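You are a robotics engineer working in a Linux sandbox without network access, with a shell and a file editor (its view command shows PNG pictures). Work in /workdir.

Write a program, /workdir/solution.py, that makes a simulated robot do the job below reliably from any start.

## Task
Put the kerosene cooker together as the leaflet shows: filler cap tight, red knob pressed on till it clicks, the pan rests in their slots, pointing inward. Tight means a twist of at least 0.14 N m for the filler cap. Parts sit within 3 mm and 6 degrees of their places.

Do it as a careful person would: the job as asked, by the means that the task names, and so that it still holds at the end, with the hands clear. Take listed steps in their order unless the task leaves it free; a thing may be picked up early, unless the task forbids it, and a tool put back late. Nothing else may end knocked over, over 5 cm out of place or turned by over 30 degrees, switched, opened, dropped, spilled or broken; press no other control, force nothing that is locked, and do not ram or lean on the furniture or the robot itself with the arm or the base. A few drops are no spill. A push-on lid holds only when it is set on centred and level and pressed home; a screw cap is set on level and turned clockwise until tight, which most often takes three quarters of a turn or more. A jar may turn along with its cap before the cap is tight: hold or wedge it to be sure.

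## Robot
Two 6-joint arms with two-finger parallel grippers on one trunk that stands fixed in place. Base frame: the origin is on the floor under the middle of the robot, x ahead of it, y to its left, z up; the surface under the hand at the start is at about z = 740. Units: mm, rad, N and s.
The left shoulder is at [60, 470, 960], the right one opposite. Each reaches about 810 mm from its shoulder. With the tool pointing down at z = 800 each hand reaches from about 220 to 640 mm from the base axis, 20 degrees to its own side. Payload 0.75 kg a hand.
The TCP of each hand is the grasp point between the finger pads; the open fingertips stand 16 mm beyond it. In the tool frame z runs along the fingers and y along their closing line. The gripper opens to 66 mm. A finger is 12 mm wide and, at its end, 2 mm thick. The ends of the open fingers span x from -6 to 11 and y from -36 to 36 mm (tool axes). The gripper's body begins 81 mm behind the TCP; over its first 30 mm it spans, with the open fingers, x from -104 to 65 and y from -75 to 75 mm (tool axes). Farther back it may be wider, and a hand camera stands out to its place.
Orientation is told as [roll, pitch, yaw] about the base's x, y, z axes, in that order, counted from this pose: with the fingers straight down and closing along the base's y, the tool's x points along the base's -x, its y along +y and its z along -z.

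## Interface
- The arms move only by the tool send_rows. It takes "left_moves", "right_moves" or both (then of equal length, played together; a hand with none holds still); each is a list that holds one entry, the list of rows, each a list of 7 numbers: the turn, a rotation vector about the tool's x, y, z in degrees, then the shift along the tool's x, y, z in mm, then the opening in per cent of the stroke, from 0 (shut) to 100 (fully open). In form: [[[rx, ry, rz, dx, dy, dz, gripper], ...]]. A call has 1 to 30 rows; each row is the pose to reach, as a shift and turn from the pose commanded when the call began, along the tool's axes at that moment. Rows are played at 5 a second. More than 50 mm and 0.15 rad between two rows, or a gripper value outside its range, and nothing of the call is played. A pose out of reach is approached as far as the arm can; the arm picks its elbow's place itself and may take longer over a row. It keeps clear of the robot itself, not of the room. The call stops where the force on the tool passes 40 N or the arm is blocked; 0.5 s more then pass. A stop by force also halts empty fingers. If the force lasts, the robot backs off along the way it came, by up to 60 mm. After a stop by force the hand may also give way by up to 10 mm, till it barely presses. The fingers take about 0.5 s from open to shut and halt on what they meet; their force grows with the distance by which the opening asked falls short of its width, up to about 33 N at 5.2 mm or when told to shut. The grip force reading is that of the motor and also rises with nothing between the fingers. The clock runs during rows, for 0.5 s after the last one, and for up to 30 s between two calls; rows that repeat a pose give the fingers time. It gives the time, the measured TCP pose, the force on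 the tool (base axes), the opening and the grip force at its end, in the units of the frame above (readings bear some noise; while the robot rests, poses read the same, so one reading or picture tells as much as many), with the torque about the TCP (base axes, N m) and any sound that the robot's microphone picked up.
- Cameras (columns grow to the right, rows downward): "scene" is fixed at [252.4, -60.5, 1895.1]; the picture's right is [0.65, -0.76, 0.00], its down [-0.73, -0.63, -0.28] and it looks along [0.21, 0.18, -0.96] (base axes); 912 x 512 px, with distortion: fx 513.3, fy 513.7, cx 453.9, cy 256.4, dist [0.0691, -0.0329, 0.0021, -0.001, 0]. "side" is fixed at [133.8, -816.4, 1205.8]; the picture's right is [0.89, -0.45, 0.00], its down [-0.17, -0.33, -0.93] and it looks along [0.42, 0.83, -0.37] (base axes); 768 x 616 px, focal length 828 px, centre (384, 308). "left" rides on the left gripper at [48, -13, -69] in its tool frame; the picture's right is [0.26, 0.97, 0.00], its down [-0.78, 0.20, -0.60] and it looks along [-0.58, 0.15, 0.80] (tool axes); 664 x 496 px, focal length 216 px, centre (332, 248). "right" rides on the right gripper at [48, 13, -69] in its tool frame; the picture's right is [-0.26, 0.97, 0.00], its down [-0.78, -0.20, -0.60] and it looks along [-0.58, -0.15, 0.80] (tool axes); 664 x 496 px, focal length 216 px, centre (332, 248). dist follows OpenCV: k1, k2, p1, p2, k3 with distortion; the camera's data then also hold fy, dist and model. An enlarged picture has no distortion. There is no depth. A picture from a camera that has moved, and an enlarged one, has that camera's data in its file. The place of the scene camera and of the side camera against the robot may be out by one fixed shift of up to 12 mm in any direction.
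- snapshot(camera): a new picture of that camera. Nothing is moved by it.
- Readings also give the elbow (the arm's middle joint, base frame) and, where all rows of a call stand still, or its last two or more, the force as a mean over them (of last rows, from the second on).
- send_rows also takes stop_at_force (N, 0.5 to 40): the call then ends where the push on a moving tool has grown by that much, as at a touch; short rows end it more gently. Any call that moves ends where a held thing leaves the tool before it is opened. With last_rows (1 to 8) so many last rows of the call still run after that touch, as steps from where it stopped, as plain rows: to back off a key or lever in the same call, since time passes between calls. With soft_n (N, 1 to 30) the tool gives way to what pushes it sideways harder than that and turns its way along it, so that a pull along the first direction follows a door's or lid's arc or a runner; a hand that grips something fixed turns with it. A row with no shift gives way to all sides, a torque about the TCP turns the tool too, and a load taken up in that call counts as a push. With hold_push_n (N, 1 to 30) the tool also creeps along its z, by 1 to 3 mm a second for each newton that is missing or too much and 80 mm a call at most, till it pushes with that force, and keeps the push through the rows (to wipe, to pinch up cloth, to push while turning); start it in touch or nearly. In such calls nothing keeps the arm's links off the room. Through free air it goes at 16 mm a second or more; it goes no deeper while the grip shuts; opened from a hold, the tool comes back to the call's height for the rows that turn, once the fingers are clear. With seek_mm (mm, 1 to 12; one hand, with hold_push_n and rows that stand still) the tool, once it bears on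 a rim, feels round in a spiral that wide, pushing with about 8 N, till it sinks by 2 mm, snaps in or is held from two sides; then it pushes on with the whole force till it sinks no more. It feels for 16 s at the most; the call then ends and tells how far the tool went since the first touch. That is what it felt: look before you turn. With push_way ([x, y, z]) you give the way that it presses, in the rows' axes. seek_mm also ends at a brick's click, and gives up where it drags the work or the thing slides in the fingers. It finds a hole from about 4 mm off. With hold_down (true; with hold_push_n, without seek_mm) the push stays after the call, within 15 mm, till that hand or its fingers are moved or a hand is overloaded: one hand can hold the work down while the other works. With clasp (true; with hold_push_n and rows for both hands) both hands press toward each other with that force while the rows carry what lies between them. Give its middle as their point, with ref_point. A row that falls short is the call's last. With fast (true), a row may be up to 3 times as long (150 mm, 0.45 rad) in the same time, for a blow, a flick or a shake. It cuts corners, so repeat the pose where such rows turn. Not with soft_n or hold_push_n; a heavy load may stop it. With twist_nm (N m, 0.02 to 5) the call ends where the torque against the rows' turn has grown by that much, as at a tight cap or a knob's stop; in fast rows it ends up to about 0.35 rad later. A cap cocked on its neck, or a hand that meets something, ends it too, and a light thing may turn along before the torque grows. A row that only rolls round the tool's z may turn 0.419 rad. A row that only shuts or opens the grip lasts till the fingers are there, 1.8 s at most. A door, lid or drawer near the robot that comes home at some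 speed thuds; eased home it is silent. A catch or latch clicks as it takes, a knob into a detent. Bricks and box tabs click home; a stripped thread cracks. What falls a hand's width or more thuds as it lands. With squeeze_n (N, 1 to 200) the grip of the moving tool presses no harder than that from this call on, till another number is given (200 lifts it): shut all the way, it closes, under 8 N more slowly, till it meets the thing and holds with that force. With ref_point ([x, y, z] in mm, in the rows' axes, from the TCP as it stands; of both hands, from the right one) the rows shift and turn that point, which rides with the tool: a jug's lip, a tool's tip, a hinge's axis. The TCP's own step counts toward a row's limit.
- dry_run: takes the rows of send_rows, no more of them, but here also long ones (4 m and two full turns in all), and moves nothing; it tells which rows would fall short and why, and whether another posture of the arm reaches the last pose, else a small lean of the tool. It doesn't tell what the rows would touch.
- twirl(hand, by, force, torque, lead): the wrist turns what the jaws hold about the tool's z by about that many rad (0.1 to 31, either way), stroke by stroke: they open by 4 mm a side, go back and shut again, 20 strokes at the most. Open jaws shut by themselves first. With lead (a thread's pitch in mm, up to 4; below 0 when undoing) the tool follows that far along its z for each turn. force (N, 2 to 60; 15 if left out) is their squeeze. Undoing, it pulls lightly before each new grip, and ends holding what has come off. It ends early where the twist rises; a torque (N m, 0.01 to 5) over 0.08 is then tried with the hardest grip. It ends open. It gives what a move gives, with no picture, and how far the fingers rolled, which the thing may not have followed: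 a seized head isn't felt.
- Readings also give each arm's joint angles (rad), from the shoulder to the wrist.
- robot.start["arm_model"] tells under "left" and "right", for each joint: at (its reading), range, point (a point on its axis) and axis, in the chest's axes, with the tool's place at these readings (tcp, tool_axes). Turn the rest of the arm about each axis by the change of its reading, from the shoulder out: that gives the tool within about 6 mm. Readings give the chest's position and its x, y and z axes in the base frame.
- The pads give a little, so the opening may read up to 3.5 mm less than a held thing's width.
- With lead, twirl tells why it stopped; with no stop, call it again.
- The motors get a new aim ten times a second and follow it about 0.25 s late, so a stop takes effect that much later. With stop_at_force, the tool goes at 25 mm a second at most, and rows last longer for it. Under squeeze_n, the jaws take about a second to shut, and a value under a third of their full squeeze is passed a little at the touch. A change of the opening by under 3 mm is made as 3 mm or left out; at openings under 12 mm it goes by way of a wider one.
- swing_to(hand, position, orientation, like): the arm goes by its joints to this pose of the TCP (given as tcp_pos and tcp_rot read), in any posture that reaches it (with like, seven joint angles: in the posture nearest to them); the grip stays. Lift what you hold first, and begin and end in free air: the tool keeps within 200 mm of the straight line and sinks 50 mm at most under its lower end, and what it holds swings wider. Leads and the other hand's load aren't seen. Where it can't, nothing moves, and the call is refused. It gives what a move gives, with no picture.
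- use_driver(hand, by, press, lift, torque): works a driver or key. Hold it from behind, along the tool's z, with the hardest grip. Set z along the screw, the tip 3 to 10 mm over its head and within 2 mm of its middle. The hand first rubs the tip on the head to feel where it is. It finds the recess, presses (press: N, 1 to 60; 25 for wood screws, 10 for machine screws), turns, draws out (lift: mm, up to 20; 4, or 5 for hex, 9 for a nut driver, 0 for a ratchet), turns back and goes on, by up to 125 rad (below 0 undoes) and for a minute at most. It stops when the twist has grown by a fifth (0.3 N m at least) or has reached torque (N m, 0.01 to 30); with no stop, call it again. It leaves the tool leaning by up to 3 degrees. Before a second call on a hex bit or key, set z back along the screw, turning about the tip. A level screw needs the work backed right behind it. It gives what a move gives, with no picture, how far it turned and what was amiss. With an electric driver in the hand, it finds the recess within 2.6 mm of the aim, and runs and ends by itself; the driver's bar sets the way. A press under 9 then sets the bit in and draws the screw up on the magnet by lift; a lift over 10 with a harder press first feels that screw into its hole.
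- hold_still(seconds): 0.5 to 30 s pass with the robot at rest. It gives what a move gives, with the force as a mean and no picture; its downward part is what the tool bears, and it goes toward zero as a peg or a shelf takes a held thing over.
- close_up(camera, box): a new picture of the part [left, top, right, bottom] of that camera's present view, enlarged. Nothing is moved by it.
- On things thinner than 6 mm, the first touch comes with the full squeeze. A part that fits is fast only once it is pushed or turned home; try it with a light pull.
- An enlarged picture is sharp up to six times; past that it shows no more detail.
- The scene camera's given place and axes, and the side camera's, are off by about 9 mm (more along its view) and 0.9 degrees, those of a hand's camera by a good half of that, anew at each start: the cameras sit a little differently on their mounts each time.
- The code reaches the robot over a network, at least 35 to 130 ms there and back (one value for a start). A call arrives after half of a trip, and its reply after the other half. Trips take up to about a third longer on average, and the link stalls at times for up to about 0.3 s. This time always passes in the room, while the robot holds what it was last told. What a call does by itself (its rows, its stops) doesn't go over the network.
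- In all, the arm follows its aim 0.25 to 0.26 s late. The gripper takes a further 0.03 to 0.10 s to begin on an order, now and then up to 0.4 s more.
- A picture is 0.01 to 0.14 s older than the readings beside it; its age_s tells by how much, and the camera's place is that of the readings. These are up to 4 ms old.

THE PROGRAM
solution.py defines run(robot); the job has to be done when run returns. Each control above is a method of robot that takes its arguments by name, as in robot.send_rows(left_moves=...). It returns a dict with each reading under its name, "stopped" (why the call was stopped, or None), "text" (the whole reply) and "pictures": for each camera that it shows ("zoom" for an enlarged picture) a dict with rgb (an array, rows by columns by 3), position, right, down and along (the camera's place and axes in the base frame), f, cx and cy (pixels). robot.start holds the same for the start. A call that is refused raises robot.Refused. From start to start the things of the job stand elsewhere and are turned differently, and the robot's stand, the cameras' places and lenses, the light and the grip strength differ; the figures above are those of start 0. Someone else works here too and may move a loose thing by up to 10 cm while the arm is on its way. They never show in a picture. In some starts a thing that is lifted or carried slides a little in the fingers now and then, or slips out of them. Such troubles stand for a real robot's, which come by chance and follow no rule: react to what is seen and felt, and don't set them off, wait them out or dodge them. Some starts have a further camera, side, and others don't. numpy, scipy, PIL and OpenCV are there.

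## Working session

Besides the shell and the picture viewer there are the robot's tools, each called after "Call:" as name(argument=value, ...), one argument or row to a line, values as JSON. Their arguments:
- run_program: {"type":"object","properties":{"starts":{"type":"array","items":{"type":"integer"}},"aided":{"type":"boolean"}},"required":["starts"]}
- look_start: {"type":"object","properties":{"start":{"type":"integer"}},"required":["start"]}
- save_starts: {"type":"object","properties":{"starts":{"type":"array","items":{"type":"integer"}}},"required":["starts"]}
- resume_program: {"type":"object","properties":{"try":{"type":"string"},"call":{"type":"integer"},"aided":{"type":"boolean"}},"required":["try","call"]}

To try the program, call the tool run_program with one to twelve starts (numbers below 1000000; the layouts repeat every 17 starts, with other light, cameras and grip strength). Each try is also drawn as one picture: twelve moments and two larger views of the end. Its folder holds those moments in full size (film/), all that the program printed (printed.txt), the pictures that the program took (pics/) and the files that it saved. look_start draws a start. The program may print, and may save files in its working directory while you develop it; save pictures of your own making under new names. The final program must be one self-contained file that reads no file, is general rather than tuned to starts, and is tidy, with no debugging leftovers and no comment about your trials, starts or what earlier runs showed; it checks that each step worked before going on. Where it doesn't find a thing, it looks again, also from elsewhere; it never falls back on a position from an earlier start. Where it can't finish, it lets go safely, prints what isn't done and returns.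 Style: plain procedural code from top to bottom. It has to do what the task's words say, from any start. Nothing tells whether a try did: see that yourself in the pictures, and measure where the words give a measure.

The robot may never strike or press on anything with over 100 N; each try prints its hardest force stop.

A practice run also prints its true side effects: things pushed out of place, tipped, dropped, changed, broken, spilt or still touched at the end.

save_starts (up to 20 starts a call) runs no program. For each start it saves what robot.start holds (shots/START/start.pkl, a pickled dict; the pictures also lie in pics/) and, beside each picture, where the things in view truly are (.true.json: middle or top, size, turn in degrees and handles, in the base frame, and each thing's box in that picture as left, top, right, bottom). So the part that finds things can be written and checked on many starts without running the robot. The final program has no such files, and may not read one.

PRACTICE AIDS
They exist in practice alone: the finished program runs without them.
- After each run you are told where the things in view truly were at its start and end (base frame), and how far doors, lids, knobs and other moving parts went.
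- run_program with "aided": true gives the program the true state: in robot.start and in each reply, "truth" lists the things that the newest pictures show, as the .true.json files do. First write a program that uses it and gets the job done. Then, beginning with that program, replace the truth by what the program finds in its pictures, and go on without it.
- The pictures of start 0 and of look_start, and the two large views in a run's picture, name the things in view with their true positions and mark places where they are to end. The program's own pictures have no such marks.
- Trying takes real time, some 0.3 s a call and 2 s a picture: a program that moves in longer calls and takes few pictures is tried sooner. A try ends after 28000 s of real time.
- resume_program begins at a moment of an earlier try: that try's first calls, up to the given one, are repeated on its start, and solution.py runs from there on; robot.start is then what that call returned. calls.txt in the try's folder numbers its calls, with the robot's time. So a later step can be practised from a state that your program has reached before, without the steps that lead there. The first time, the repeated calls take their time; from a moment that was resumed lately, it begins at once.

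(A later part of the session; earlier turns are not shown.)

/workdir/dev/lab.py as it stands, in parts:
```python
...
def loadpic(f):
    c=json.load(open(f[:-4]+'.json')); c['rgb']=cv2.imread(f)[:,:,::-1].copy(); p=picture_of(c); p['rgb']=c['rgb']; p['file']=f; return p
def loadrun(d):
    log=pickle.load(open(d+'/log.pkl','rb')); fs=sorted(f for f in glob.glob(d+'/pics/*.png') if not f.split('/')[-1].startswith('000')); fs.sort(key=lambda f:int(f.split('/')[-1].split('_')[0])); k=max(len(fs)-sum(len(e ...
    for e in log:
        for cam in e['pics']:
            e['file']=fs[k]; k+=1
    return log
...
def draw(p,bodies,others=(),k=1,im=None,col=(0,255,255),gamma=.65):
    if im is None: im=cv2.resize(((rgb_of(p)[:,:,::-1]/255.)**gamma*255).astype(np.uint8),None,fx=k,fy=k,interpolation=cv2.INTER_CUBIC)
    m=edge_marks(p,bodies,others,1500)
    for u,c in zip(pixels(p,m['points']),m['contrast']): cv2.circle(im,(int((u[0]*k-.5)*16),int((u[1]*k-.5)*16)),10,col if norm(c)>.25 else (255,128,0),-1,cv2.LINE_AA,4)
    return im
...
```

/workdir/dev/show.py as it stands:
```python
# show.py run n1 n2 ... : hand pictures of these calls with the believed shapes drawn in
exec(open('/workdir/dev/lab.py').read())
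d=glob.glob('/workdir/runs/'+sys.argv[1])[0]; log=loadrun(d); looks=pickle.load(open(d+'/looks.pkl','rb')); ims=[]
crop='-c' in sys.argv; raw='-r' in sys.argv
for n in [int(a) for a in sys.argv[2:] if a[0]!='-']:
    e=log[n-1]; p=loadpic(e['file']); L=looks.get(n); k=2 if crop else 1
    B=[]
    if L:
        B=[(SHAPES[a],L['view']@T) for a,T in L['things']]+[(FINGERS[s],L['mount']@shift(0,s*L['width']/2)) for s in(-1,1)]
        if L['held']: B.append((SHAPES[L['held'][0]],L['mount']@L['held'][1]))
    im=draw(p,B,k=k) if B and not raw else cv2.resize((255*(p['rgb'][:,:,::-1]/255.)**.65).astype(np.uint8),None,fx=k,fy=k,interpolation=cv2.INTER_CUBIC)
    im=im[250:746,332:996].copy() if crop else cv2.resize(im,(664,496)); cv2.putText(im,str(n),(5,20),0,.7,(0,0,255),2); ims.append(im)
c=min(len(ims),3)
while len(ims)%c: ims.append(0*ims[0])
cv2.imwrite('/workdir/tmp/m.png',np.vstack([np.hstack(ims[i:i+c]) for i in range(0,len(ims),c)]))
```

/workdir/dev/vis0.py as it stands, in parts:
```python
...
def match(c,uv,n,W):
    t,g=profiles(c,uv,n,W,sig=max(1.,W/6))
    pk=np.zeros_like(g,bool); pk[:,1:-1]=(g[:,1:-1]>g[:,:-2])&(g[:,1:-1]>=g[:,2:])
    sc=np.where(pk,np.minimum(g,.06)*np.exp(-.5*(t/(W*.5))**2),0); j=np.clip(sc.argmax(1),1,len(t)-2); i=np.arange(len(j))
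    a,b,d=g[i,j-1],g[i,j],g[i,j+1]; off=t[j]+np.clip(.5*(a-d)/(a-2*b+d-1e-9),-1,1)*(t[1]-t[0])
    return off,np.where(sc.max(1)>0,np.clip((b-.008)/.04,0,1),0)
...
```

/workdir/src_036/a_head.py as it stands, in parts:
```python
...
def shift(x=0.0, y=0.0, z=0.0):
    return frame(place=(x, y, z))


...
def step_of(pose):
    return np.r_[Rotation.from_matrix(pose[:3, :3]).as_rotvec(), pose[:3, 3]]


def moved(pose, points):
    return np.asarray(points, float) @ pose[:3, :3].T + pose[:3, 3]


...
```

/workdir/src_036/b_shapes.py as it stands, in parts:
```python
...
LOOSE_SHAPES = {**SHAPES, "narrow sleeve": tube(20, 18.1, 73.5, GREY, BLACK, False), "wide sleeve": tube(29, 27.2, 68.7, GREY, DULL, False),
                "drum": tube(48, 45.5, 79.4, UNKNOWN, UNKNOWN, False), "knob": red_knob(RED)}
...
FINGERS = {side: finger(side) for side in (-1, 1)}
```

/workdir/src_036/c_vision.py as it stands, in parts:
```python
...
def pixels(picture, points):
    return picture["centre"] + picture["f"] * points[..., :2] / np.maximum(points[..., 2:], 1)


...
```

```bash
cd /workdir && grep -h "SEATED" runs/036_start*/said.txt | cut -c1-90 | sed 's/ | .*//' | awk '{print}' | python3 -c "
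import sys,re,numpy as np,collections
d=collections.defaultdict(list)
for l in sys.stdin:
    m=re.match(r'SEATED (\D+?)( \d)? (1\.\d) \[(.*)\]',l)
    if m: d[m[1],m[3]].append([float(x) for x in m[4].split()])
np.set_printoptions(precision=1,suppress=True,linewidth=200)
for k,v in d.items():
    v=np.array(v); q=np.c_[np.hypot(v[:,0],v[:,1]),abs(v[:,2]),np.hypot(v[:,3],v[:,4]),v[:,5]]
    print(k,len(v),'med',np.median(q,0),'max',q.max(0),'minz',q[:,3].min())
"; grep -n "SEATED knob\|SEATED ring\|SOUND" runs/036_start{46,48,50}/said.txt | cut -c1-60,200-260 | head -40
```

```text
('cap', '1.0') 12 med [ 0.8  0.   0.7 -0.3] max [1.  0.  1.4 1.2] minz -1.6
('knob', '1.0') 14 med [ 0.3  0.   0.7 -0.6] max [1.  0.  1.6 0.6] minz -2.2
('narrow sleeve', '1.0') 12 med [ 1.1  0.   0.5 -0.6] max [ 1.7  0.   0.7 -0.2] minz -1.2
('spreader', '1.0') 12 med [ 0.9  0.   0.5 -0.9] max [1.6 0.  1.  0.8] minz -1.4
('wide sleeve', '1.0') 12 med [ 0.8  0.   0.5 -0.7] max [ 1.2  0.   1.  -0.4] minz -1.1
('drum', '1.0') 12 med [ 0.5  0.   0.7 -0.7] max [1.1 0.  1.6 0.3] minz -1.4
('ring', '1.0') 12 med [0.3 0.4 0.4 0.4] max [1.4 1.3 1.7 2.2] minz -0.7
('rest', '1.0') 33 med [0.7 0.2 0.5 0. ] max [1.3 0.8 1.1 1. ] minz -2.0
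('spreader', '1.5') 20 med [0.3 0.  0.2 1.2] max [1.  0.  1.2 3.1] minz -1.1
('wide sleeve', '1.5') 18 med [ 0.6  0.   0.2 -1.1] max [0.9 0.  0.8 0.5] minz -1.8
('drum', '1.5') 17 med [ 0.9  0.   0.3 -0.4] max [1.7 0.  0.9 0.5] minz -1.6
('ring', '1.5') 13 med [0.3 0.3 0.6 0.2] max [0.6 3.  1.  1.8] minz -1.5
('rest', '1.5') 34 med [0.6 0.3 0.4 0.1] max [2.2 1.1 1.2 2.6] minz -1.1
('narrow sleeve', '1.5') 1 med [ 1.1  0.   0.2 -1.8] max [ 1.1  0.   0.2 -1.8] minz -1.8
runs/036_start46/said.txt:73:SEATED knob 1.0 [-0.1  0.1  0. 
runs/036_start46/said.txt:87:above -0.5 [] | c [  0.4   0.3 c [-0.7 -1.1 -2.5] 3.3 | c [-0.6 -0.6 -1.5] 2.2 | c [-0.5 -0.
runs/036_start46/said.txt:89:SEATED knob 1.0 [ 0.   0.3 -0. 
runs/036_start46/said.txt:205:SEATED ring 1.0 [-0.3 -0.3  0.
runs/036_start46/said.txt:269:SEATED ring 1.5 [ 0.2 -0.2  0.
runs/036_start48/said.txt:86:above -0.4 [] | c [-0.   0.4 -9 0.1 -0.7 -2.5] 9.4 | c [-0.1 -0.6 -2.4] 7.9 | c [ 0.  -0.7 -
runs/036_start48/said.txt:88:SEATED knob 1.0 [ 0.2 -0.3  0. 
runs/036_start48/said.txt:182:SEATED ring 1.0 [ 1.4 -0.3 -1.
runs/036_start48/said.txt:195:SEATED ring 1.0 [-0.  -0.3 -0.
runs/036_start48/said.txt:255:SEATED ring 1.5 [ 0.2  0.  -0.
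runs/036_start50/said.txt:96:SEATED knob 1.0 [ 0.9 -0.5 -0. 
runs/036_start50/said.txt:109:above -0.8 [] | c [-0.4 -1.1 --0.6  0.5 -1.9] 3.6 | c [-1.   0.3 -1.6] 5.4 | c [-0.8  0.2 -
runs/036_start50/said.txt:111:SEATED knob 1.0 [ 0.  -0.2 -0.
runs/036_start50/said.txt:292:SEATED ring 1.0 [-0.  -0.6 -0.
runs/036_start50/said.txt:350:SEATED ring 1.5 [-0.4  0.3  1.
```

```bash
cd /workdir && sed -n '70,73p;85,89p' runs/036_start46/said.txt | cut -c1-1300; echo; sed -n '88,97p;107,111p' runs/036_start50/said.txt | cut -c1-1000; echo; sed -n '178,195p' runs/036_start48/said.txt | cut -c1-300
```

```text
look 275 | grip 0.67 [-0. -0.  0.  0.  0.  0.] | narrow sleeve 8 0.56 1114 [ 0.   0.1  0.   0.  -0.4  0.5] | tank 2 0.61 1224 [-0.  -0.1  0.1 -0.3  0.7 -0.4] | 
above -1.2 [] | c [ 0.3 -1.  -9.9] -4.5 | c [-2.1  0.2 -8.9] 4.0 | c [-1.4 -0.6 -8.5] 1.1 | c [-0.3 -0.8 -6.2] 2.9 | c [-0.2  0.5 -4.7] 4.8 | c [ 0.6  1.1 -1.6] 2.4 | c [-0.5  0.1 -0.3] 3.3 | press 9.6 [-0.2 -0.1 -2.1] | press 9.0 [-0.1 -0.1 -2. ] | press 10.6 [ 0.7  1.4 -1.4] | press 14.8 [ 0.6  1.4 -1.2] | press 18.0 [ 0.6  1.3 -1.1] | press 16.8 [ 0.7  1.3 -1. ] | press 21.0 [ 0.7  1.3 -0.9] | press 22.4 [ 0.7  1.2 -0.9] | press 24.8 [ 0.7  1.2 -0.6] | press 25.9 [ 0.6  1.2 -0.6] | press 29.8 [ 0.6  1.  -0.4] | press 26.0 [ 0.7  1.1 -0.4] | 
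look 300 | narrow sleeve 8 0.65 1827 [ 0.   0.2  0.1  0.5 -0.1  0.7] | tank 2 0.60 2102 [-0.1  0.  -0.  -0.4 -0.4 -0.6] | measure 0.86 178 [-0.1  0.1  0.  -0.7  0.3  0.3] | 
SEATED knob 1.0 [-0.1  0.1  0.  -0.7  0.3  0.3] | 
look 321 | grip 0.52 [ 0.  0. -0. -0.  0.  0.] | narrow sleeve 8 0.77 1617 [-0.   0.  -0.   0.1  0.1  0.1] | tank 2 0.59 1524 [ 0.  -0.   0.1  0.1 -0.1 -0. ] | miss [-0.1 -0.1  0.5] 0.2 | c [ -0.1  -0.1 -17.5] -2.8 | c [ -0.1  -0.1 -16. ] 3.3 | c [  1.5   1.3 -12.9] 1.8 | c [  0.5  -0.2 -12.9] 1.4 | c [ -1.1  -1.  -12.3] 2.6 | c [ -0.    0.5 -12. ] 1.1 | c [ -1.1  -0.8 -10.5] 3.8 | c [ -0.7  -0.3 -10.4] 2.5 | c [-1.  -0.4 -9. ] 2.8 | c [-0.5 -0.2 -7.6] 2.4 | c [-0.2  0.5 -5.4] 4.4 | c [ 0.5  1.3 -1.9] 2.7 | c [ 0.5  0.8 -0.8] 1.9 | c [0.  0.6 0.9] 4.1 | 
look 335 | grip 0.54 [ 0.   0.1 -0.   0.   0.   0. ] | narrow sleeve 8 0.71 1556 [-0.1 -0.   0.1  0.1  0.1  0.7] | tank 2 0.58 1465 [ 0.  -0.1 -0.1 -0.1  0.2 -0.3] | 
above -0.5 [] | c [  0.4   0.3 -11.3] -5.1 | c [ 1.1 -0.3 -9.3] 1.7 | c [ 0.2 -0.5 -8.1] 3.1 | c [-0.8 -1.2 -7.6] 3.0 | c [-0.6 -0.7 -6.9] 3.9 | c [ 1.3  0.7 -4.2] 1.1 | c [-0.7 -1.1 -2.5] 3.3 | c [-0.6 -0.6 -1.5] 2.2 | c [-0.5 -0.4 -0.1] 3.4 | press 9.2 [ 0.3  0.6 -1.2] | press 7.6 [ 0.5  0.7 -1.1] | press 13.5 [ 0.3  0.7 -0.8] | press 12.0 [ 0.4  0.8 -0.8] | SOUND 352 heard snap | press 16.6 [0.4 0.7 0.4] | 
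look 355 | narrow sleeve 8 0.76 1908 [ 0.1  0.1 -0.1  0.2  0.2 -0.2] | tank 2 0.71 3108 [ 0.  -0.   0.1 -0.1 -0.  -0. ] | measure 0.88 154 [ 0.   0.3 -0.  -1.  -0.3 -0.3] | 
SEATED knob 1.0 [ 0.   0.3 -0.  -1.  -0.3 -0.3] | 

look 330 | grip 0.48 [-0.  0. -0. -0.  0.  0.] | narrow sleeve 8 0.71 220 [ 0.   0.  -0.   0.3 -0.1  0.1] | tank 2 0.49 1110 [ 0.1 -0.  -0.1  0.1 -0.1  0.3] | 
above 5.4 [([544.0, -140.0, 824.0], -155.0, 4, [812.0, 836.0])] | 
look 333 | grip 0.50 [-0. -0. -0.  0.  0.  0.] | narrow sleeve 8 0.75 285 [-0.1  0.   0.   0.2  0.  -0.3] | tank 2 0.49 1332 [-0.5 -0.1  2.4 -3.2  4.9 -0.5] | miss [ 2.  -6.4 -0.9] 2.4 | 
look 338 | grip 0.45 [-0.  -0.1 -0.  -0.   0.   0. ] | narrow sleeve 8 0.76 379 [-0.   0.1 -0.   0.3 -0.3 -0.5] | tank 2 0.53 1437 [ 0.5 -0.1 -2.1  2.3 -3.8  0.8] | miss [-2.2  5.7 -1.9] 2.3 | 
look 342 | grip 0.46 [-0.  -0.1 -0.  -0.  -0.  -0. ] | narrow sleeve 8 0.76 356 [-0.  -0.  -0.   0.3 -0.2  0. ] | tank 2 0.53 1218 [ 0.1 -0.  -0.   0.   0.   0.5] | miss [0.5 1.9 0.4] 0.5 | c [  0.5   1.9 -17.6] 0.6 | c [  1.5   0.1 -17.1] 1.4 | c [ -2.3   0.1 -17.7] 2.0 | c [ -0.2  -1.1 -17.2] -0.2 | c [  1.3  -1.  -15. ] -0.1 | c [ -0.4   1.1 -14.8] 0.9 | c [ -1.1  -0.4 -14.3] 1.2 | c [ -0.2  -0.3 -12.3] 3.0 | c [ -0.1  -0.1 -12. ] 2.2 | c [ -0.8  -0.  -11.1] 3.1 | c [ 0.   0.4 -8.7] 1.3 | c [ 1.   1.3 -5. ] 1.4 | c [ 0.9  1.3 -4.9] 1.3 | c [-0.   0.1 -5.2] 4.6 | c [-0.1  0.5 -2.7] 3.8 | c [-0.2  0.6 -1. ] 4.7 | c [-0.2  0.6 -1. ] 6.8 | c [-0.3  0.6 -0.9] 9.4 | c [-0.6  0.7 -0.8] 11.4 | c [-0.7  0.8 -0.8] 11.8 | 
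look 362 | grip 0.47 [-0.  -0.1  0.  -0.  -0.  -0. ] | narrow sleeve 8 0.68 199 [-0.1  0.  -0.   0.1  0.5 -0.8] | tank 2 0.43 1175 [-0.5 -0.   2.  -2.4  3.6  0.3] | 
above 0.8 [] | c [ -0.1  -0.6 -11.5] 3.1 | c [ -0.6  -1.  -10.1] 1.5 | c [-0.4 -0.8 -9.1] 0.3 | c [ 0.4  0.3 -5.7] -0.8 | c [-1.2 -0.8 -5.7] 1.4 | c [-0.8 -0.6 -5.5] 1.4 | c [-1.1 -0.6 -5.4] 2.2 | c [ 0.7  0.3 -3.3] 1.6 | c [ 0.7  0.1 -1.1] 2.6 | c [-0.2 -0.3 -1.1] 5.2 | c [-0.3 -0.3 -1. ] 5.8 | c [-0.3 -0.3 -1. ] 5.0 | c [-0.3 -0.3 -1. ] 6.8 | c [-0.3 -0.3 -0.9] 7.8 | press 10.4 [-0.5 -0.4 -3.9] | press 8.8 [-0.5 -0.4 -3.9] | press 10.9 [-0.7 -0.2 -3.7] | press 13.7 [ 0.   0.3 -3. ] | press 16.8 [ 1.   0.9 -2.5] | press 18.0 [ 1.1  1.1 -2.3] | press 20.0 [ 1.4  1.2 -2. ] | press 22.4 [ 1.9  1.1 -1.5] | press 24.8 [ 1.8  1.1 -1.4] | press 27.1 [ 2.2  1.5 -1. ] | press 28.6 [ 2.2  1.5 -0.9] | press 30.0 [ 2.   1.9 -0.7] | 
look 396 | narrow sleeve 8 0.60 495 [ 0.  -0.3  0.   0.8 -1.5 -0.4] | tank 2 0.52 2894 [ 0.2  0.1 -1.6  1.  -2.1  0.9] | measure 0.68 160 [ 0.9 -0.5 -0.  -1.  -1.2 -0.1] | 
SEATED knob 1.0 [ 0.9 -0.5 -0.  -1.  -1.2 -0.1] | 
CHECKPOINT 396 | 
look 417 | grip 0.69 [-0.   0.   0.  -0.1 -0.   0. ] | narrow sleeve 8 0.68 207 [ 0.  -0.  -0.1 -0.   0.2 -0.1] | tank 2 0.49 1909 [-0.1  0.   0.1  0.3  0.1  0.3] | miss [0.2 0.5 1. ] 0.2 | c [  0.2   0.5 -17. ] -4.1 | c [ -1.2  -0.8 -17.6] 3.6 | c [ -1.   -0.5 -17.2] -0.2 | c [ -0.1   1.2 -14. ] 1.4 | c [  0.3  -0.8 -13.8] -0.8 | c [  0.3  -1.2 -12.5] 2.1 | c [ -0.4  -0.6 -12.1] 1.9 | c [  0.3   0.6 -10.4] 2.2 | c [ 0.9  1.3 -7.6] 2.9 | c [-0.4  0.3 -7.3] 2.5 | c [-0.2 -0.1 -6.4] 1.0 | c [-1.  -0.7 -6.3] 3.3 | c [-0.1  0.2 -3.8] 2.6 | c [-0.5  0.4 -2.4] 3.0 | c [-0.3  0.4 -0.7] 2.5 | c [-0.2  0.3  1.2] 3.1 | 
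look 433 | grip 0.62 [-0.  -0.   0.  -0.  -0.   0.1] | narrow sleeve 8 0.81 140 [ 0.1 -0.  -0.1  0.1 -0.2 -0.2] | tank 2 0.54 1445 [ 0.1  0.2 -0.  -0.4  0.1  0.9] | 
above -0.8 [] | c [-0.4 -1.1 -9.5] 1.3 | c [-0.2 -0.1 -7.4] 2.6 | c [-0.4 -0.  -7. ] 3.5 | c [ 0.1  0.3 -5.1] 1.6 | c [-0.5  0.1 -3.8] 2.3 | c [ 0.3  1.3 -1.9] 4.1 | c [-0.6  0.5 -1.9] 3.6 | c [-1.   0.3 -1.6] 5.4 | c [-0.8  0.2 -1.6] 4.0 | c [-0.9  0.2 -1.5] 5.4 | c [-1.1  0.  -1.6] 9.1 | c [-1.1 -0.  -1.6] 7.5 | press 6.9 [-0.9  0.  -4.5] | press 10.5 [-0.   0.9 -4.2] | press 11.2 [ 1.1  0.4 -3.4] | press 13.4 [ 0.8  0.2 -3.1] | SOUND 455 heard snap | press 15.6 [-0.6  0.5 -3. ] | 
look 458 | narrow sleeve 8 0.60 408 [ 0.  -0.1 -0.1 -0.5 -1.3  0.3] | tank 2 0.49 1883 [-0.1 -0.   0.2  0.5  1.2 -0.9] | measure 0.80 214 [ 0.  -0.2 -0.  -0.3  0.4 -1.2] | 
SEATED knob 1.0 [ 0.  -0.2 -0.  -0.3  0.4 -1.2] | 

look 541 | grip 0.76 [ 0.  0.  0. -0.  0. -0.] | rest 1 3 0.58 448 [-0.1  0.1 -0.  -0.1 -0.3 -0.4] | tank 7 0.70 1514 [-0.  -0.   0.1 -0.4 -0.2  0.2] | miss [ 0.2 -0.7 -1.4] 0.5 | c [  0.2  -0.7 -22.4] -2.1 | c [  0.1  -0.8 -19.8] -4.9 | c [  0.4  -0.4 -16.3] -4.1 | c [ -1.1   1.1 -16.3] -0.5 | c [ 
look 560 | grip 0.77 [ 0.4 -1.3  0.2  0.2 -0.  -0.1] | rest 1 3 0.62 406 [-0.1  0.1  0.   0.   0.4 -0. ] | tank 7 0.62 1642 [-0.  -0.1 -0.3  0.3 -0.2  0.1] | 
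above 1.7 [] | 
look 564 | rest 1 3 0.62 486 [-0.   0.1  0.  -0.1 -0.7 -0.1] | tank 7 0.68 1442 [-0.  -0.  -1.1  1.4  0.2  0.2] | measure 0.80 3441 [ 1.4 -0.3 -1.1  0.1 -0.2  1.9] | 
SEATED ring 1.0 [ 1.4 -0.3 -1.1  0.1 -0.2  1.9] | 
CHECKPOINT 564 | 
==== mount ring left 1.8 tilt 0 | 
look 567 | tank 10 0.61 1500 [-0.1  0.  -0.1  0.2 -0.8  0.2] | ring 1 0.79 3439 [-0.2  0.   0.2 -0.4 -0.3 -0.3] | 
look 570 | tank 10 0.65 1638 [-0.  -0.1  0.   0.1 -0.3  0.1] | ring 1 0.79 3049 [ 0.2  0.1  0.2 -0.3  0.5  0.3] | miss [-0.5  2.  -1.3] 0.3 | 
look 573 | tank 10 0.54 1397 [ 0.   0.   0.1 -0.1  0.2 -0.3] | ring 1 0.82 3161 [-0.1  0.  -0.   0.1  0.2  0.2] | miss [-0.3 -0.4  1.5] 0.1 | width 48.0 | 
look 576 | grip 0.82 [-0.   0.   0.2  0.2  0.3 -0. ] | tank 10 0.62 1507 [ 0.  -0.  -0.  -0.4 -0.2  0.2] | 
look 578 | grip 0.82 [-0.  0. -0.  0. -0. -0.] | tank 10 0.55 1687 [ 0.  -0.  -0.   0.2  0.1 -0.2] | slid -1.6 | 
look 580 | grip 0.84 [-0. -0. -0.  0. -0. -0.] | rest 1 3 0.62 128 [-0.   0.2 -0.1  0.5  0.1 -0.1] | tank 7 0.69 1393 [-0.  -0.   2.  -2.9 -0.   0.1] | 
look 583 | grip 0.81 [ 0. -0.  0. -0.  0.  0.] | rest 1 3 0.00 0 [0. 0. 0. 0. 0. 0.] | tank 7 0.67 1581 [ 0.1 -0.  -0.   0.1  0.4 -0.6] | miss [-0.1  0.4 -1.9] 0.3 | c [ -0.1   0.4 -22.9] -0.7 | c [ -0.7   0.1 -21. ] 0.4 | c [ -0.    0.1 -19.3] 1.3 | c [ -1.   -0.1 -16.3] -1.7 | c [ -0.8  -0.1 -14.4
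look 600 | grip 0.83 [ 0.2 -0.9  0.1  0.1  0.  -0. ] | rest 1 3 0.00 0 [0. 0. 0. 0. 0. 0.] | tank 7 0.56 1431 [-0.1 -0.   0.  -0.2 -0.8  0.3] | 
above 1.9 [] | 
look 604 | rest 1 3 0.00 0 [0. 0. 0. 0. 0. 0.] | tank 7 0.64 1581 [-0.1 -0.  -0.8  0.9 -0.   0.3] | measure 0.78 3069 [-0.  -0.3 -0.8 -0.3 -0.3  0.6] | 
SEATED ring 1.0 [-0.  -0.3 -0.8 -0.3 -0.3  0.6] | 
```

```bash
cd /workdir && python3 dev/show.py 036_start37 638 649 665 700 -c
```

```text
(no output)
```

View /workdir/tmp/m.png

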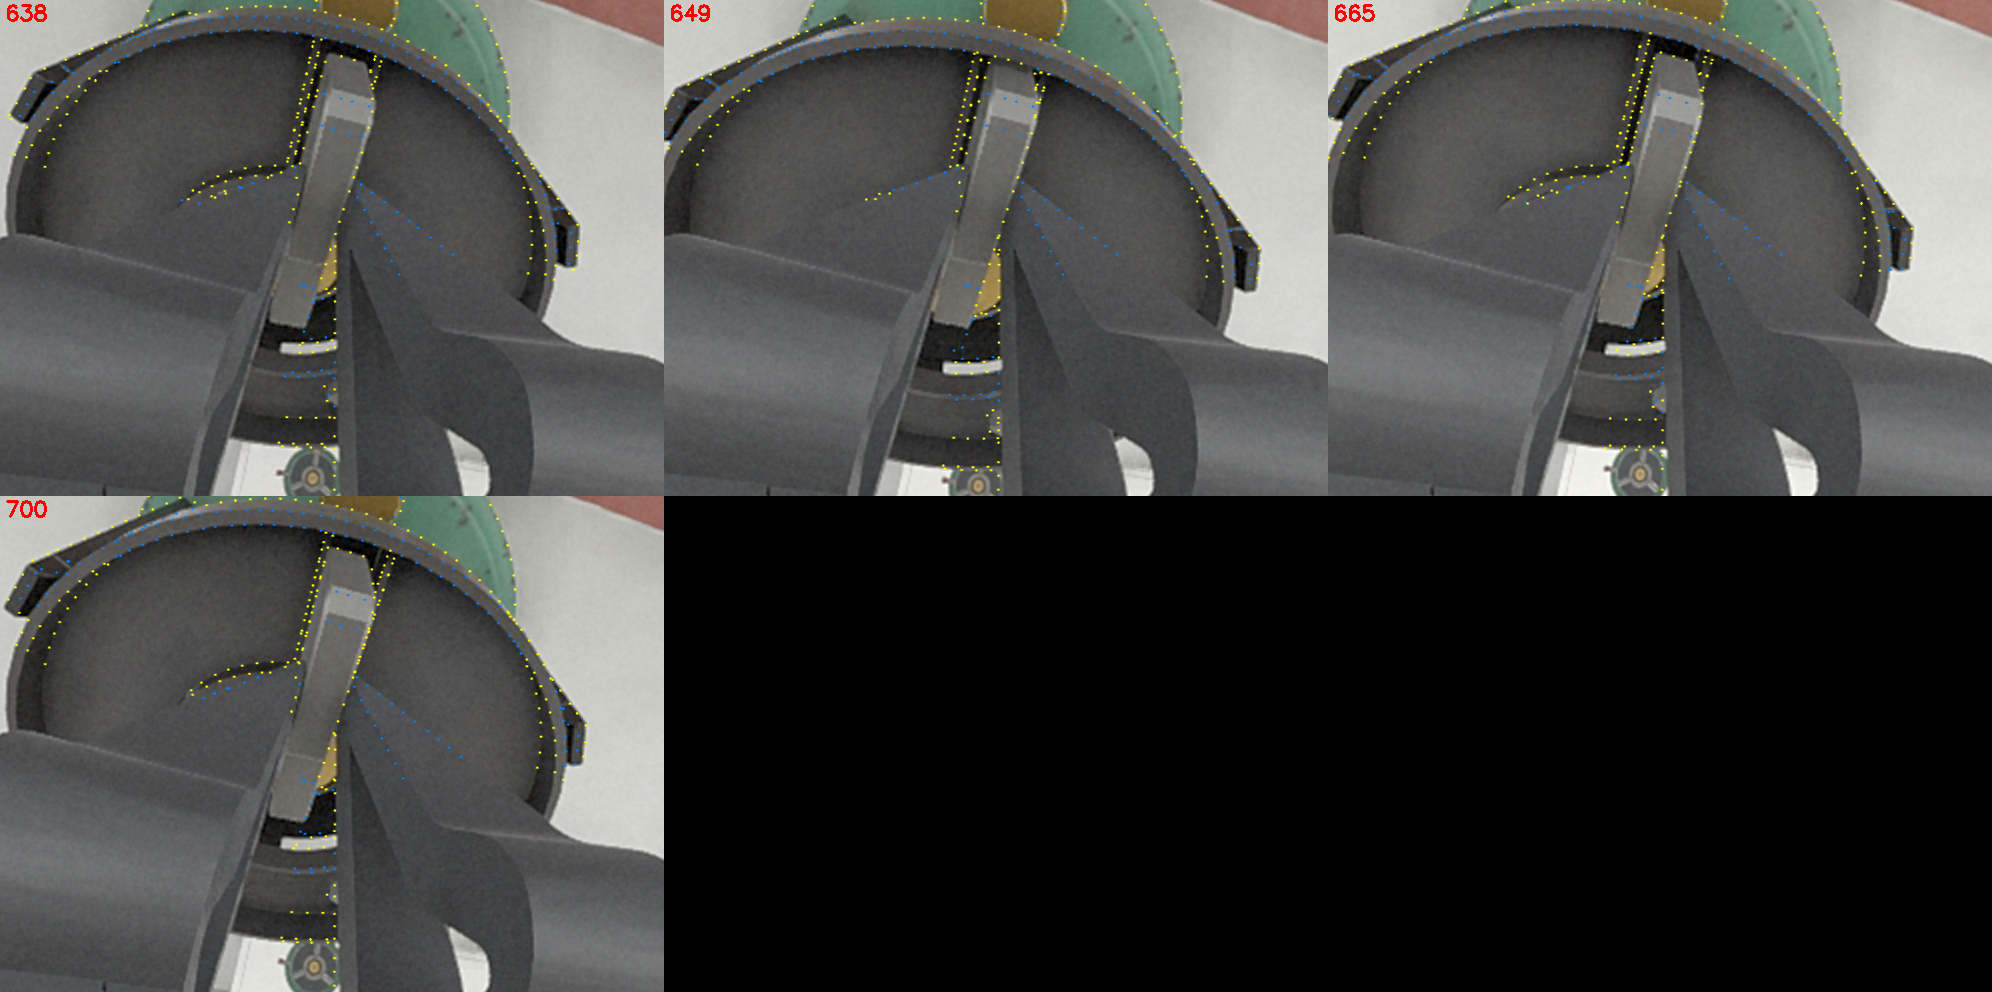

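```bash
cd /workdir && cat dev/show.py; cat > tmp/z.py <<'E'
exec(open('/workdir/dev/lab.py').read())
d='/workdir/runs/'+sys.argv[1]; log=loadrun(d); L=pickle.load(open(d+'/looks.pkl','rb')); ims=[]
for n in map(int,sys.argv[2:]):
    e=log[n-1]; p=loadpic(e['file']); l=L[n]
    held=[(LOOSE_SHAPES[l['held'][0]],l['mount']@l['held'][1])]
    fing=[(FINGERS[s],l['mount']@shift(0,s*l['width']/2)) for s in (-1,1)]
    im=draw(p,held,fing,4); u=pixels(p,moved(held[0][1],held[0][0]['middle']))*4
    im=draw(p,fing,held,4,im,(0,0,255))
    x,y=map(int,u); ims.append(im[y-380:y+420,x-200:x+200]); print(n,step_of(l['held'][1])*(57,57,57,1,1,1),l['mount'][:3,3],inv(l['mount'])[:3,3])
cv2.imwrite('/workdir/tmp/m.png',np.hstack(ims))
E
python3 tmp/z.py 036_start37 588 629 638 649 775; grep -n "^look 5[89]\|^look 77" runs/036_start37/said.txt | cut -c1-100
```

```text
# show.py run n1 n2 ... : hand pictures of these calls with the believed shapes drawn in
exec(open('/workdir/dev/lab.py').read())
d=glob.glob('/workdir/runs/'+sys.argv[1])[0]; log=loadrun(d); looks=pickle.load(open(d+'/looks.pkl','rb')); ims=[]
crop='-c' in sys.argv; raw='-r' in sys.argv
for n in [int(a) for a in sys.argv[2:] if a[0]!='-']:
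    e=log[n-1]; p=loadpic(e['file']); L=looks.get(n); k=2 if crop else 1
    B=[]
    if L:
        B=[(SHAPES[a],L['view']@T) for a,T in L['things']]+[(FINGERS[s],L['mount']@shift(0,s*L['width']/2)) for s in(-1,1)]
        if L['held']: B.append((SHAPES[L['held'][0]],L['mount']@L['held'][1]))
    im=draw(p,B,k=k) if B and not raw else cv2.resize((255*(p['rgb'][:,:,::-1]/255.)**.65).astype(np.uint8),None,fx=k,fy=k,interpolation=cv2.INTER_CUBIC)
    im=im[250:746,332:996].copy() if crop else cv2.resize(im,(664,496)); cv2.putText(im,str(n),(5,20),0,.7,(0,0,255),2); ims.append(im)
c=min(len(ims),3)
while len(ims)%c: ims.append(0*ims[0])
cv2.imwrite('/workdir/tmp/m.png',np.vstack([np.hstack(ims[i:i+c]) for i in range(0,len(ims),c)]))
588 [ -0.45 177.18   0.62   8.7    0.11  36.67] [-3.09 -1.23 88.11] [ 50.13 -10.16 -71.82]
629 [176.09   0.27  -0.49  -3.41   0.15  34.04] [-3.09 -1.23 88.11] [ 50.13 -10.16 -71.82]
638 [176.05  -0.56  -1.05  -2.75   0.01  34.29] [-3.09 -1.23 88.11] [ 50.13 -10.16 -71.82]
649 [176.09  -0.4   -1.13  -2.72  -0.05  34.29] [-3.09 -1.23 88.11] [ 50.13 -10.16 -71.82]
775 [-178.83   -1.2    -0.11   -2.65    0.19   32.56] [-3.09 -1.23 88.11] [ 50.13 -10.16 -71.82]
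24:look 59 | cap 10 0.96 134 [-0.  -0.  -0.  -0.1 -0.2  0.3] | tank 1 0.57 1553 [-0.3 -0.2 -1.   0.7
198:look 582 | grip 0.80 [ 0.6 -1.9  1.   0.9  0.5 -1.1] | tank 10 0.00 0 [0. 0. 0. 0. 0. 0.] | 
199:look 584 | grip 0.89 [ 0.  -0.4 -0.   0.2  0.  -0.1] | tank 10 0.00 0 [0. 0. 0. 0. 0. 0.] | slid
200:look 586 | grip 0.88 [-0.  -0.2 -0.1  0.1  0.  -0.1] | tank 10 0.61 210 [ 0.2  0.1  0.2  0.9 -0.
201:look 588 | grip 0.41 [ 0.1 -0.4 -1.   0.3 -0.3  0.1] | GRIP 0.87 [-0.2  0.6 -0.7  0.3 -0.3  5.9]
202:look 592 | grip 0.81 [-0.1  0.1  0.   0.   0.  -0. ] | tank 9 0.48 2033 [0.  0.  0.  0.1 0.3 0.3
203:look 595 | grip 0.81 [-0.1  0.1 -0.   0.   0.  -0. ] | tank 9 0.45 2044 [ 0.   0.  -0.   0.4 -0.
259:look 770 | tank 10 0.64 448 [-0.2 -0.  -0.2 -0.2  1.5 -0.4] | rest 2 1 0.60 452 [-0.   0.   0.3 
260:look 773 | grip 0.91 [ 0.3 -0.1  0.8  0.3  0.3 -0.4] | tank 10 0.47 276 [ 0.1  0.  -0.  -0.3 -0.
261:look 775 | grip 0.93 [-0.  -0.  -0.1 -0.   0.   0. ] | tank 10 0.53 865 [-0.2 -0.   0.2  0.1 -0.
262:look 777 | grip 0.91 [-0. -0.  0. -0.  0.  0.] | tank 10 0.73 1373 [-0.1 -0.  -0.  -0.4 -0.1 -0.
263:look 779 | grip 0.91 [ 0.4  0.2 -0.4  0.1  0.1 -0.1] | tank 8 0.59 770 [-0.  -0.  -0.1 -0.5  0. 
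```

View /workdir/tmp/m.png

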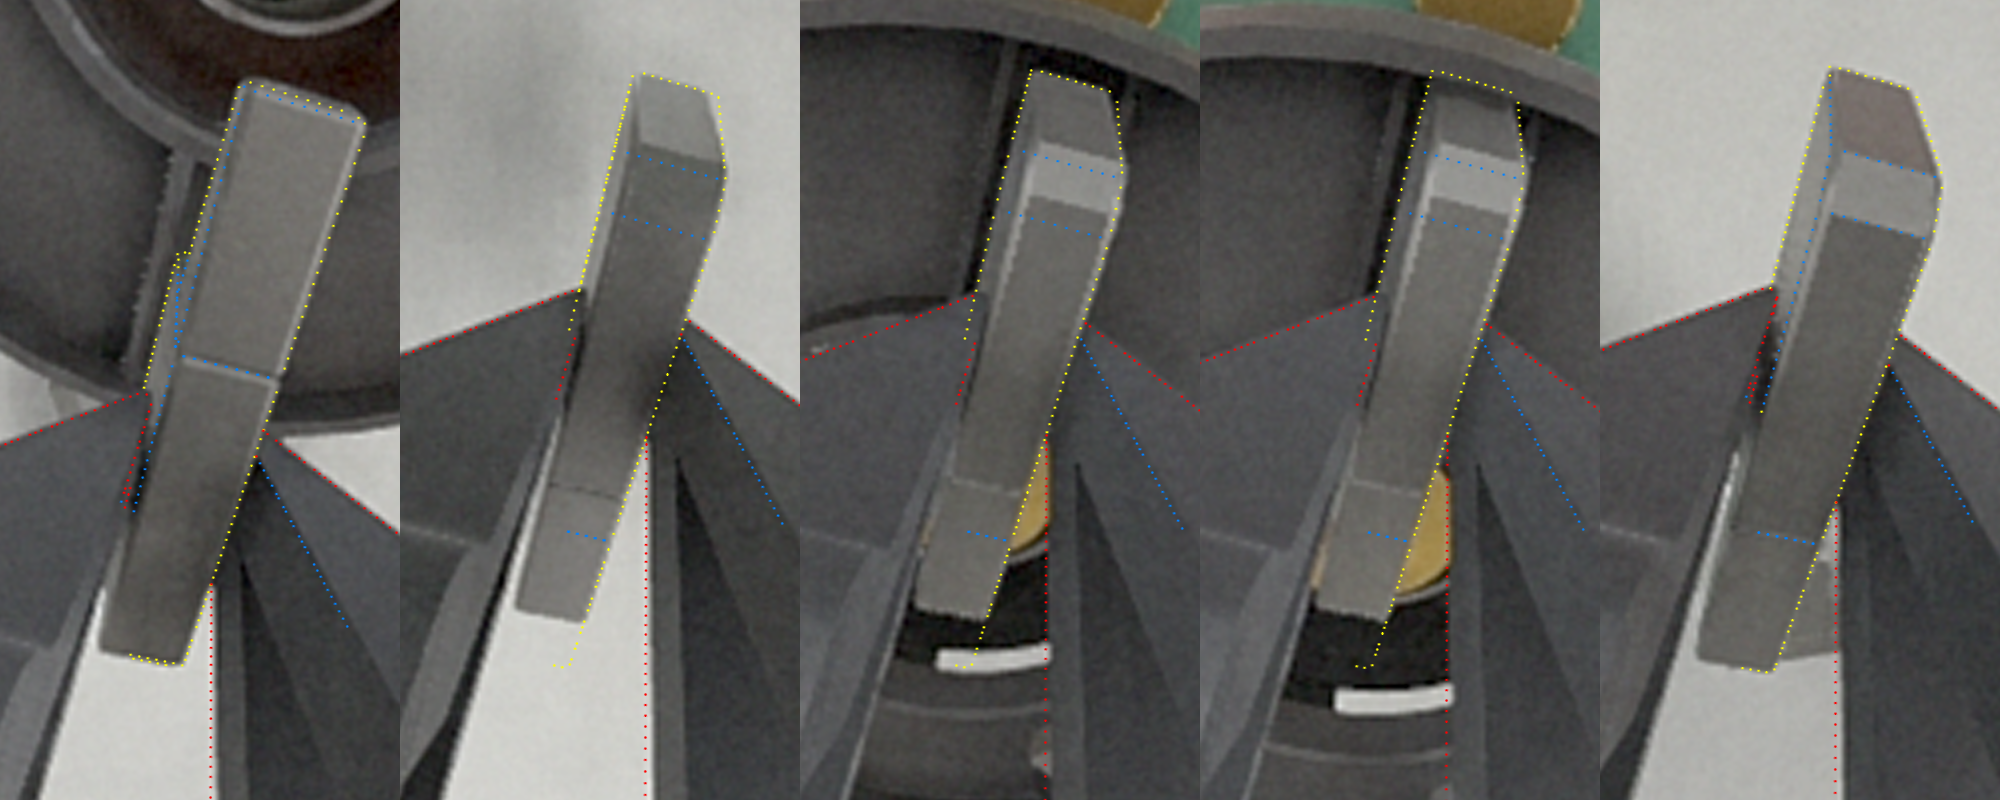

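```bash
cd /workdir && cat tmp/tr.py; python3 tmp/tr.py 036_start46 knob,tank 263 275 300 335 355; python3 tmp/tr.py 036_start50 knob,tank 330 362 396 433 458; for s in 34 36 37 39 40 43 44 45 46 47 48 50; do echo $s $(grep -o "SOUND [0-9]* heard [a-z ]*\(| press [0-9.]*\)\?" runs/036_start$s/said.txt); done
```

```text
import pickle,sys
L=pickle.load(open('/workdir/runs/'+sys.argv[1]+'/log.pkl','rb')); words=sys.argv[2].split(',')
for n in map(int,sys.argv[3:]):
    out=[]
    for w in words:
        t=[e for e in L[:n] if any(w in x['name'] for x in e['reply'].get('truth') or [])]
        if t: out+=[(t[-1]['n'],w,[round(v) for v in x['centre']],x['yaw'],x['tilt']) for x in t[-1]['reply']['truth'] if w in x['name']]
    print(n,out)
263 [(263, 'knob', [396, -179, 832], 163.0, 1), (263, 'tank', [414, -59, 829], -99.0, 0)]
275 [(275, 'knob', [397, -178, 815], 163.0, 1), (275, 'tank', [414, -59, 829], -99.0, 0)]
300 [(300, 'knob', [397, -178, 814], 162.0, 0), (300, 'tank', [414, -59, 829], -99.0, 0)]
335 [(335, 'knob', [397, -178, 816], 161.0, 1), (335, 'tank', [414, -59, 829], -99.0, 0)]
355 [(355, 'knob', [396, -178, 813], 161.0, 0), (355, 'tank', [414, -59, 829], -99.0, 0)]
330 [(330, 'knob', [544, -140, 824], -155.0, 4), (330, 'tank', [436, -194, 828], 26.0, 0)]
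362 [(362, 'knob', [544, -141, 819], -155.0, 4), (362, 'tank', [436, -194, 828], 26.0, 0)]
396 [(396, 'knob', [544, -140, 814], -157.0, 0), (396, 'tank', [436, -194, 829], 27.0, 0)]
433 [(433, 'knob', [544, -140, 816], -156.0, 0), (433, 'tank', [436, -194, 829], 27.0, 0)]
458 [(458, 'knob', [544, -140, 813], -157.0, 0), (458, 'tank', [436, -194, 829], 27.0, 0)]
34 SOUND 473 heard snap | press 15.4
36 SOUND 232 heard snap | press 18.2
37 SOUND 293 heard snap | press 15.2
39 SOUND 325 heard snap | press 17.1
40 SOUND 254 heard snap | press 13.9
43 SOUND 296 heard snap | press 12.8
44 SOUND 257 heard snap | press 13.9
45 SOUND 232 heard snap | press 16.9
46 SOUND 352 heard snap | press 16.6
47 SOUND 484 heard snap | press 13.8
48 SOUND 311 heard snap | press 17.6
50 SOUND 455 heard snap | press 15.6
```

```bash
cd /workdir && cat > tmp/drops.py <<'E'
import pickle,sys,glob,numpy as np
for pat in sys.argv[1:]:
  for d in sorted(glob.glob('/workdir/runs/'+pat+'*')):
    try: L=pickle.load(open(d+'/log.pkl','rb')); looks=pickle.load(open(d+'/looks.pkl','rb'))
    except Exception: continue
    for i,e in enumerate(L):
        s=e['reply'].get('stopped')
        if s and 'left the tool' in s:
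            h='left' if '(left' in s else 'right'; prev=[n for n in looks if n<e['n']]; held=looks[max(prev)]['held']; nxt=[l['things'] for n,l in looks.items() if n<e['n']][-1]
            tank=[T for k,T in nxt if k=='tank'][0][:2,3]; p=np.array(e['reply'][h+'_tcp_pos'])
            print(d[14:],e['n'],held[0] if held else 'at-lift','z%.0f'%(p[2]-740),'to tank %.0f'%np.linalg.norm(p[:2]-tank),'rows',len(e['args'][h+'_moves'][0]),s[11:18])
E
python3 tmp/drops.py 023 024 025 026 027 028 029 030 031 036
```

```text
023_start15 414 ring z235 to tank 101 rows 18 row 16 Traceback (most recent call last):
  File "/workdir/tmp/drops.py", line 9, in <module>
    h='left' if '(left' in s else 'right'; prev=[n for n in looks if n<e['n']]; held=looks[max(prev)]['held']; nxt=[l['things'] for n,l in looks.items() if n<e['n']][-1]
                                                                                           ~~~^^^^^^
ValueError: max() iterable argument is empty
```

```bash
cd /workdir && sed -i "s/prev=\[n for n in looks if n<e\['n'\]\]; held/prev=[n for n in looks if n<e['n']]\n            if not prev: continue\n            held/" tmp/drops.py && python3 tmp/drops.py 023 027 028 029 030 031 036; grep -c "^==== \(mount\|move\)" runs/0{29,31,36}_*/said.txt | awk -F: '{s+=$2} END {print s}'; grep -o "GRIP 0.[5-9][0-9] \[[^]]*\]" runs/036_start*/said.txt | cut -c10- | head -40
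```

```text
023_start15 414 ring z235 to tank 101 rows 18 row 16 
029_start6 121 cap z88 to tank 91 rows 12 row 8 (
029_start6 173 cap z148 to tank 87 rows 30 row 5 (
029_start7 517 rest z73 to tank 414 rows 24 row 24 
029_start8 531 ring z114 to tank 308 rows 4 row 4 (
030_start12 414 at-lift z50 to tank 275 rows 1 row 1 (
030_start14 1265 rest z69 to tank 372 rows 3 row 3 (
031_start15 24 cap z133 to tank 291 rows 4 row 4 (
031_start9 26 drum z117 to tank 618 rows 16 row 16 
036_start39 434 wide sleeve z166 to tank 154 rows 4 row 4 (
036_start39 666 ring z244 to tank 149 rows 16 row 12 
036_start40 674 rest z152 to tank 393 rows 4 row 4 (
036_start47 540 spreader z131 to tank 334 rows 4 row 4 (
385
start37/said.txt:GRIP 0.53 [-1.8  0.7  1.1 -0.3 -1.   3.8]
start37/said.txt:GRIP 0.87 [-0.2  0.6 -0.7  0.3 -0.3  5.9]
start37/said.txt:GRIP 0.52 [-2.4  2.4 -0.4 -0.2  0.1 -2.1]
start39/said.txt:GRIP 0.73 [-3.3 -0.5 -0.  -0.2  0.   6.2]
start39/said.txt:GRIP 0.62 [-0.2  0.2 -0.  -0.  -0.   1.8]
start40/said.txt:GRIP 0.57 [ -0.9   0.5  -1.  -16.   -0.1  15.2]
start40/said.txt:GRIP 0.54 [-0.4  0.8  0.2  1.   0.1 -0.9]
start40/said.txt:GRIP 0.67 [ 4.4 -0.3 -0.2  0.2 -1.   3. ]
start40/said.txt:GRIP 0.86 [ 0.1  0.   0.3 -0.3  0.6  1.4]
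start43/said.txt:GRIP 0.68 [ 0.3 -0.5 -0.  -0.1  0.2  0.4]
start44/said.txt:GRIP 0.60 [-1.3  0.3  0.  -0.2 -0.1 -0.1]
start44/said.txt:GRIP 0.58 [ 0.5  1.4 -0.   0.1  0.2 -0.8]
start44/said.txt:GRIP 0.89 [ 1.4  0.9 -0.3  0.8 -0.3 -1.9]
start45/said.txt:GRIP 0.57 [ 0.5  0.2  0.  -0.5 -0.1  0.6]
start45/said.txt:GRIP 0.66 [ 3.5  1.4 -0.6  0.3 -0.4  0.5]
start46/said.txt:GRIP 0.68 [-0.2 -1.4  0.1  1.4  0.   4.4]
start46/said.txt:GRIP 0.82 [-0.5 -3.  -0.1 -1.2 -0.2  3.4]
start47/said.txt:GRIP 0.86 [-0.7  0.6  0.  -0.2 -0.   4.8]
start47/said.txt:GRIP 0.80 [ 1.  -4.5  2.9  7.1  0.1 19. ]
start50/said.txt:GRIP 0.56 [-0.1  0.2 -0.   0.3  0.3  0. ]
start50/said.txt:GRIP 0.71 [ 0.9 -1.  -0.1  0.1 -0.  -1.5]
```

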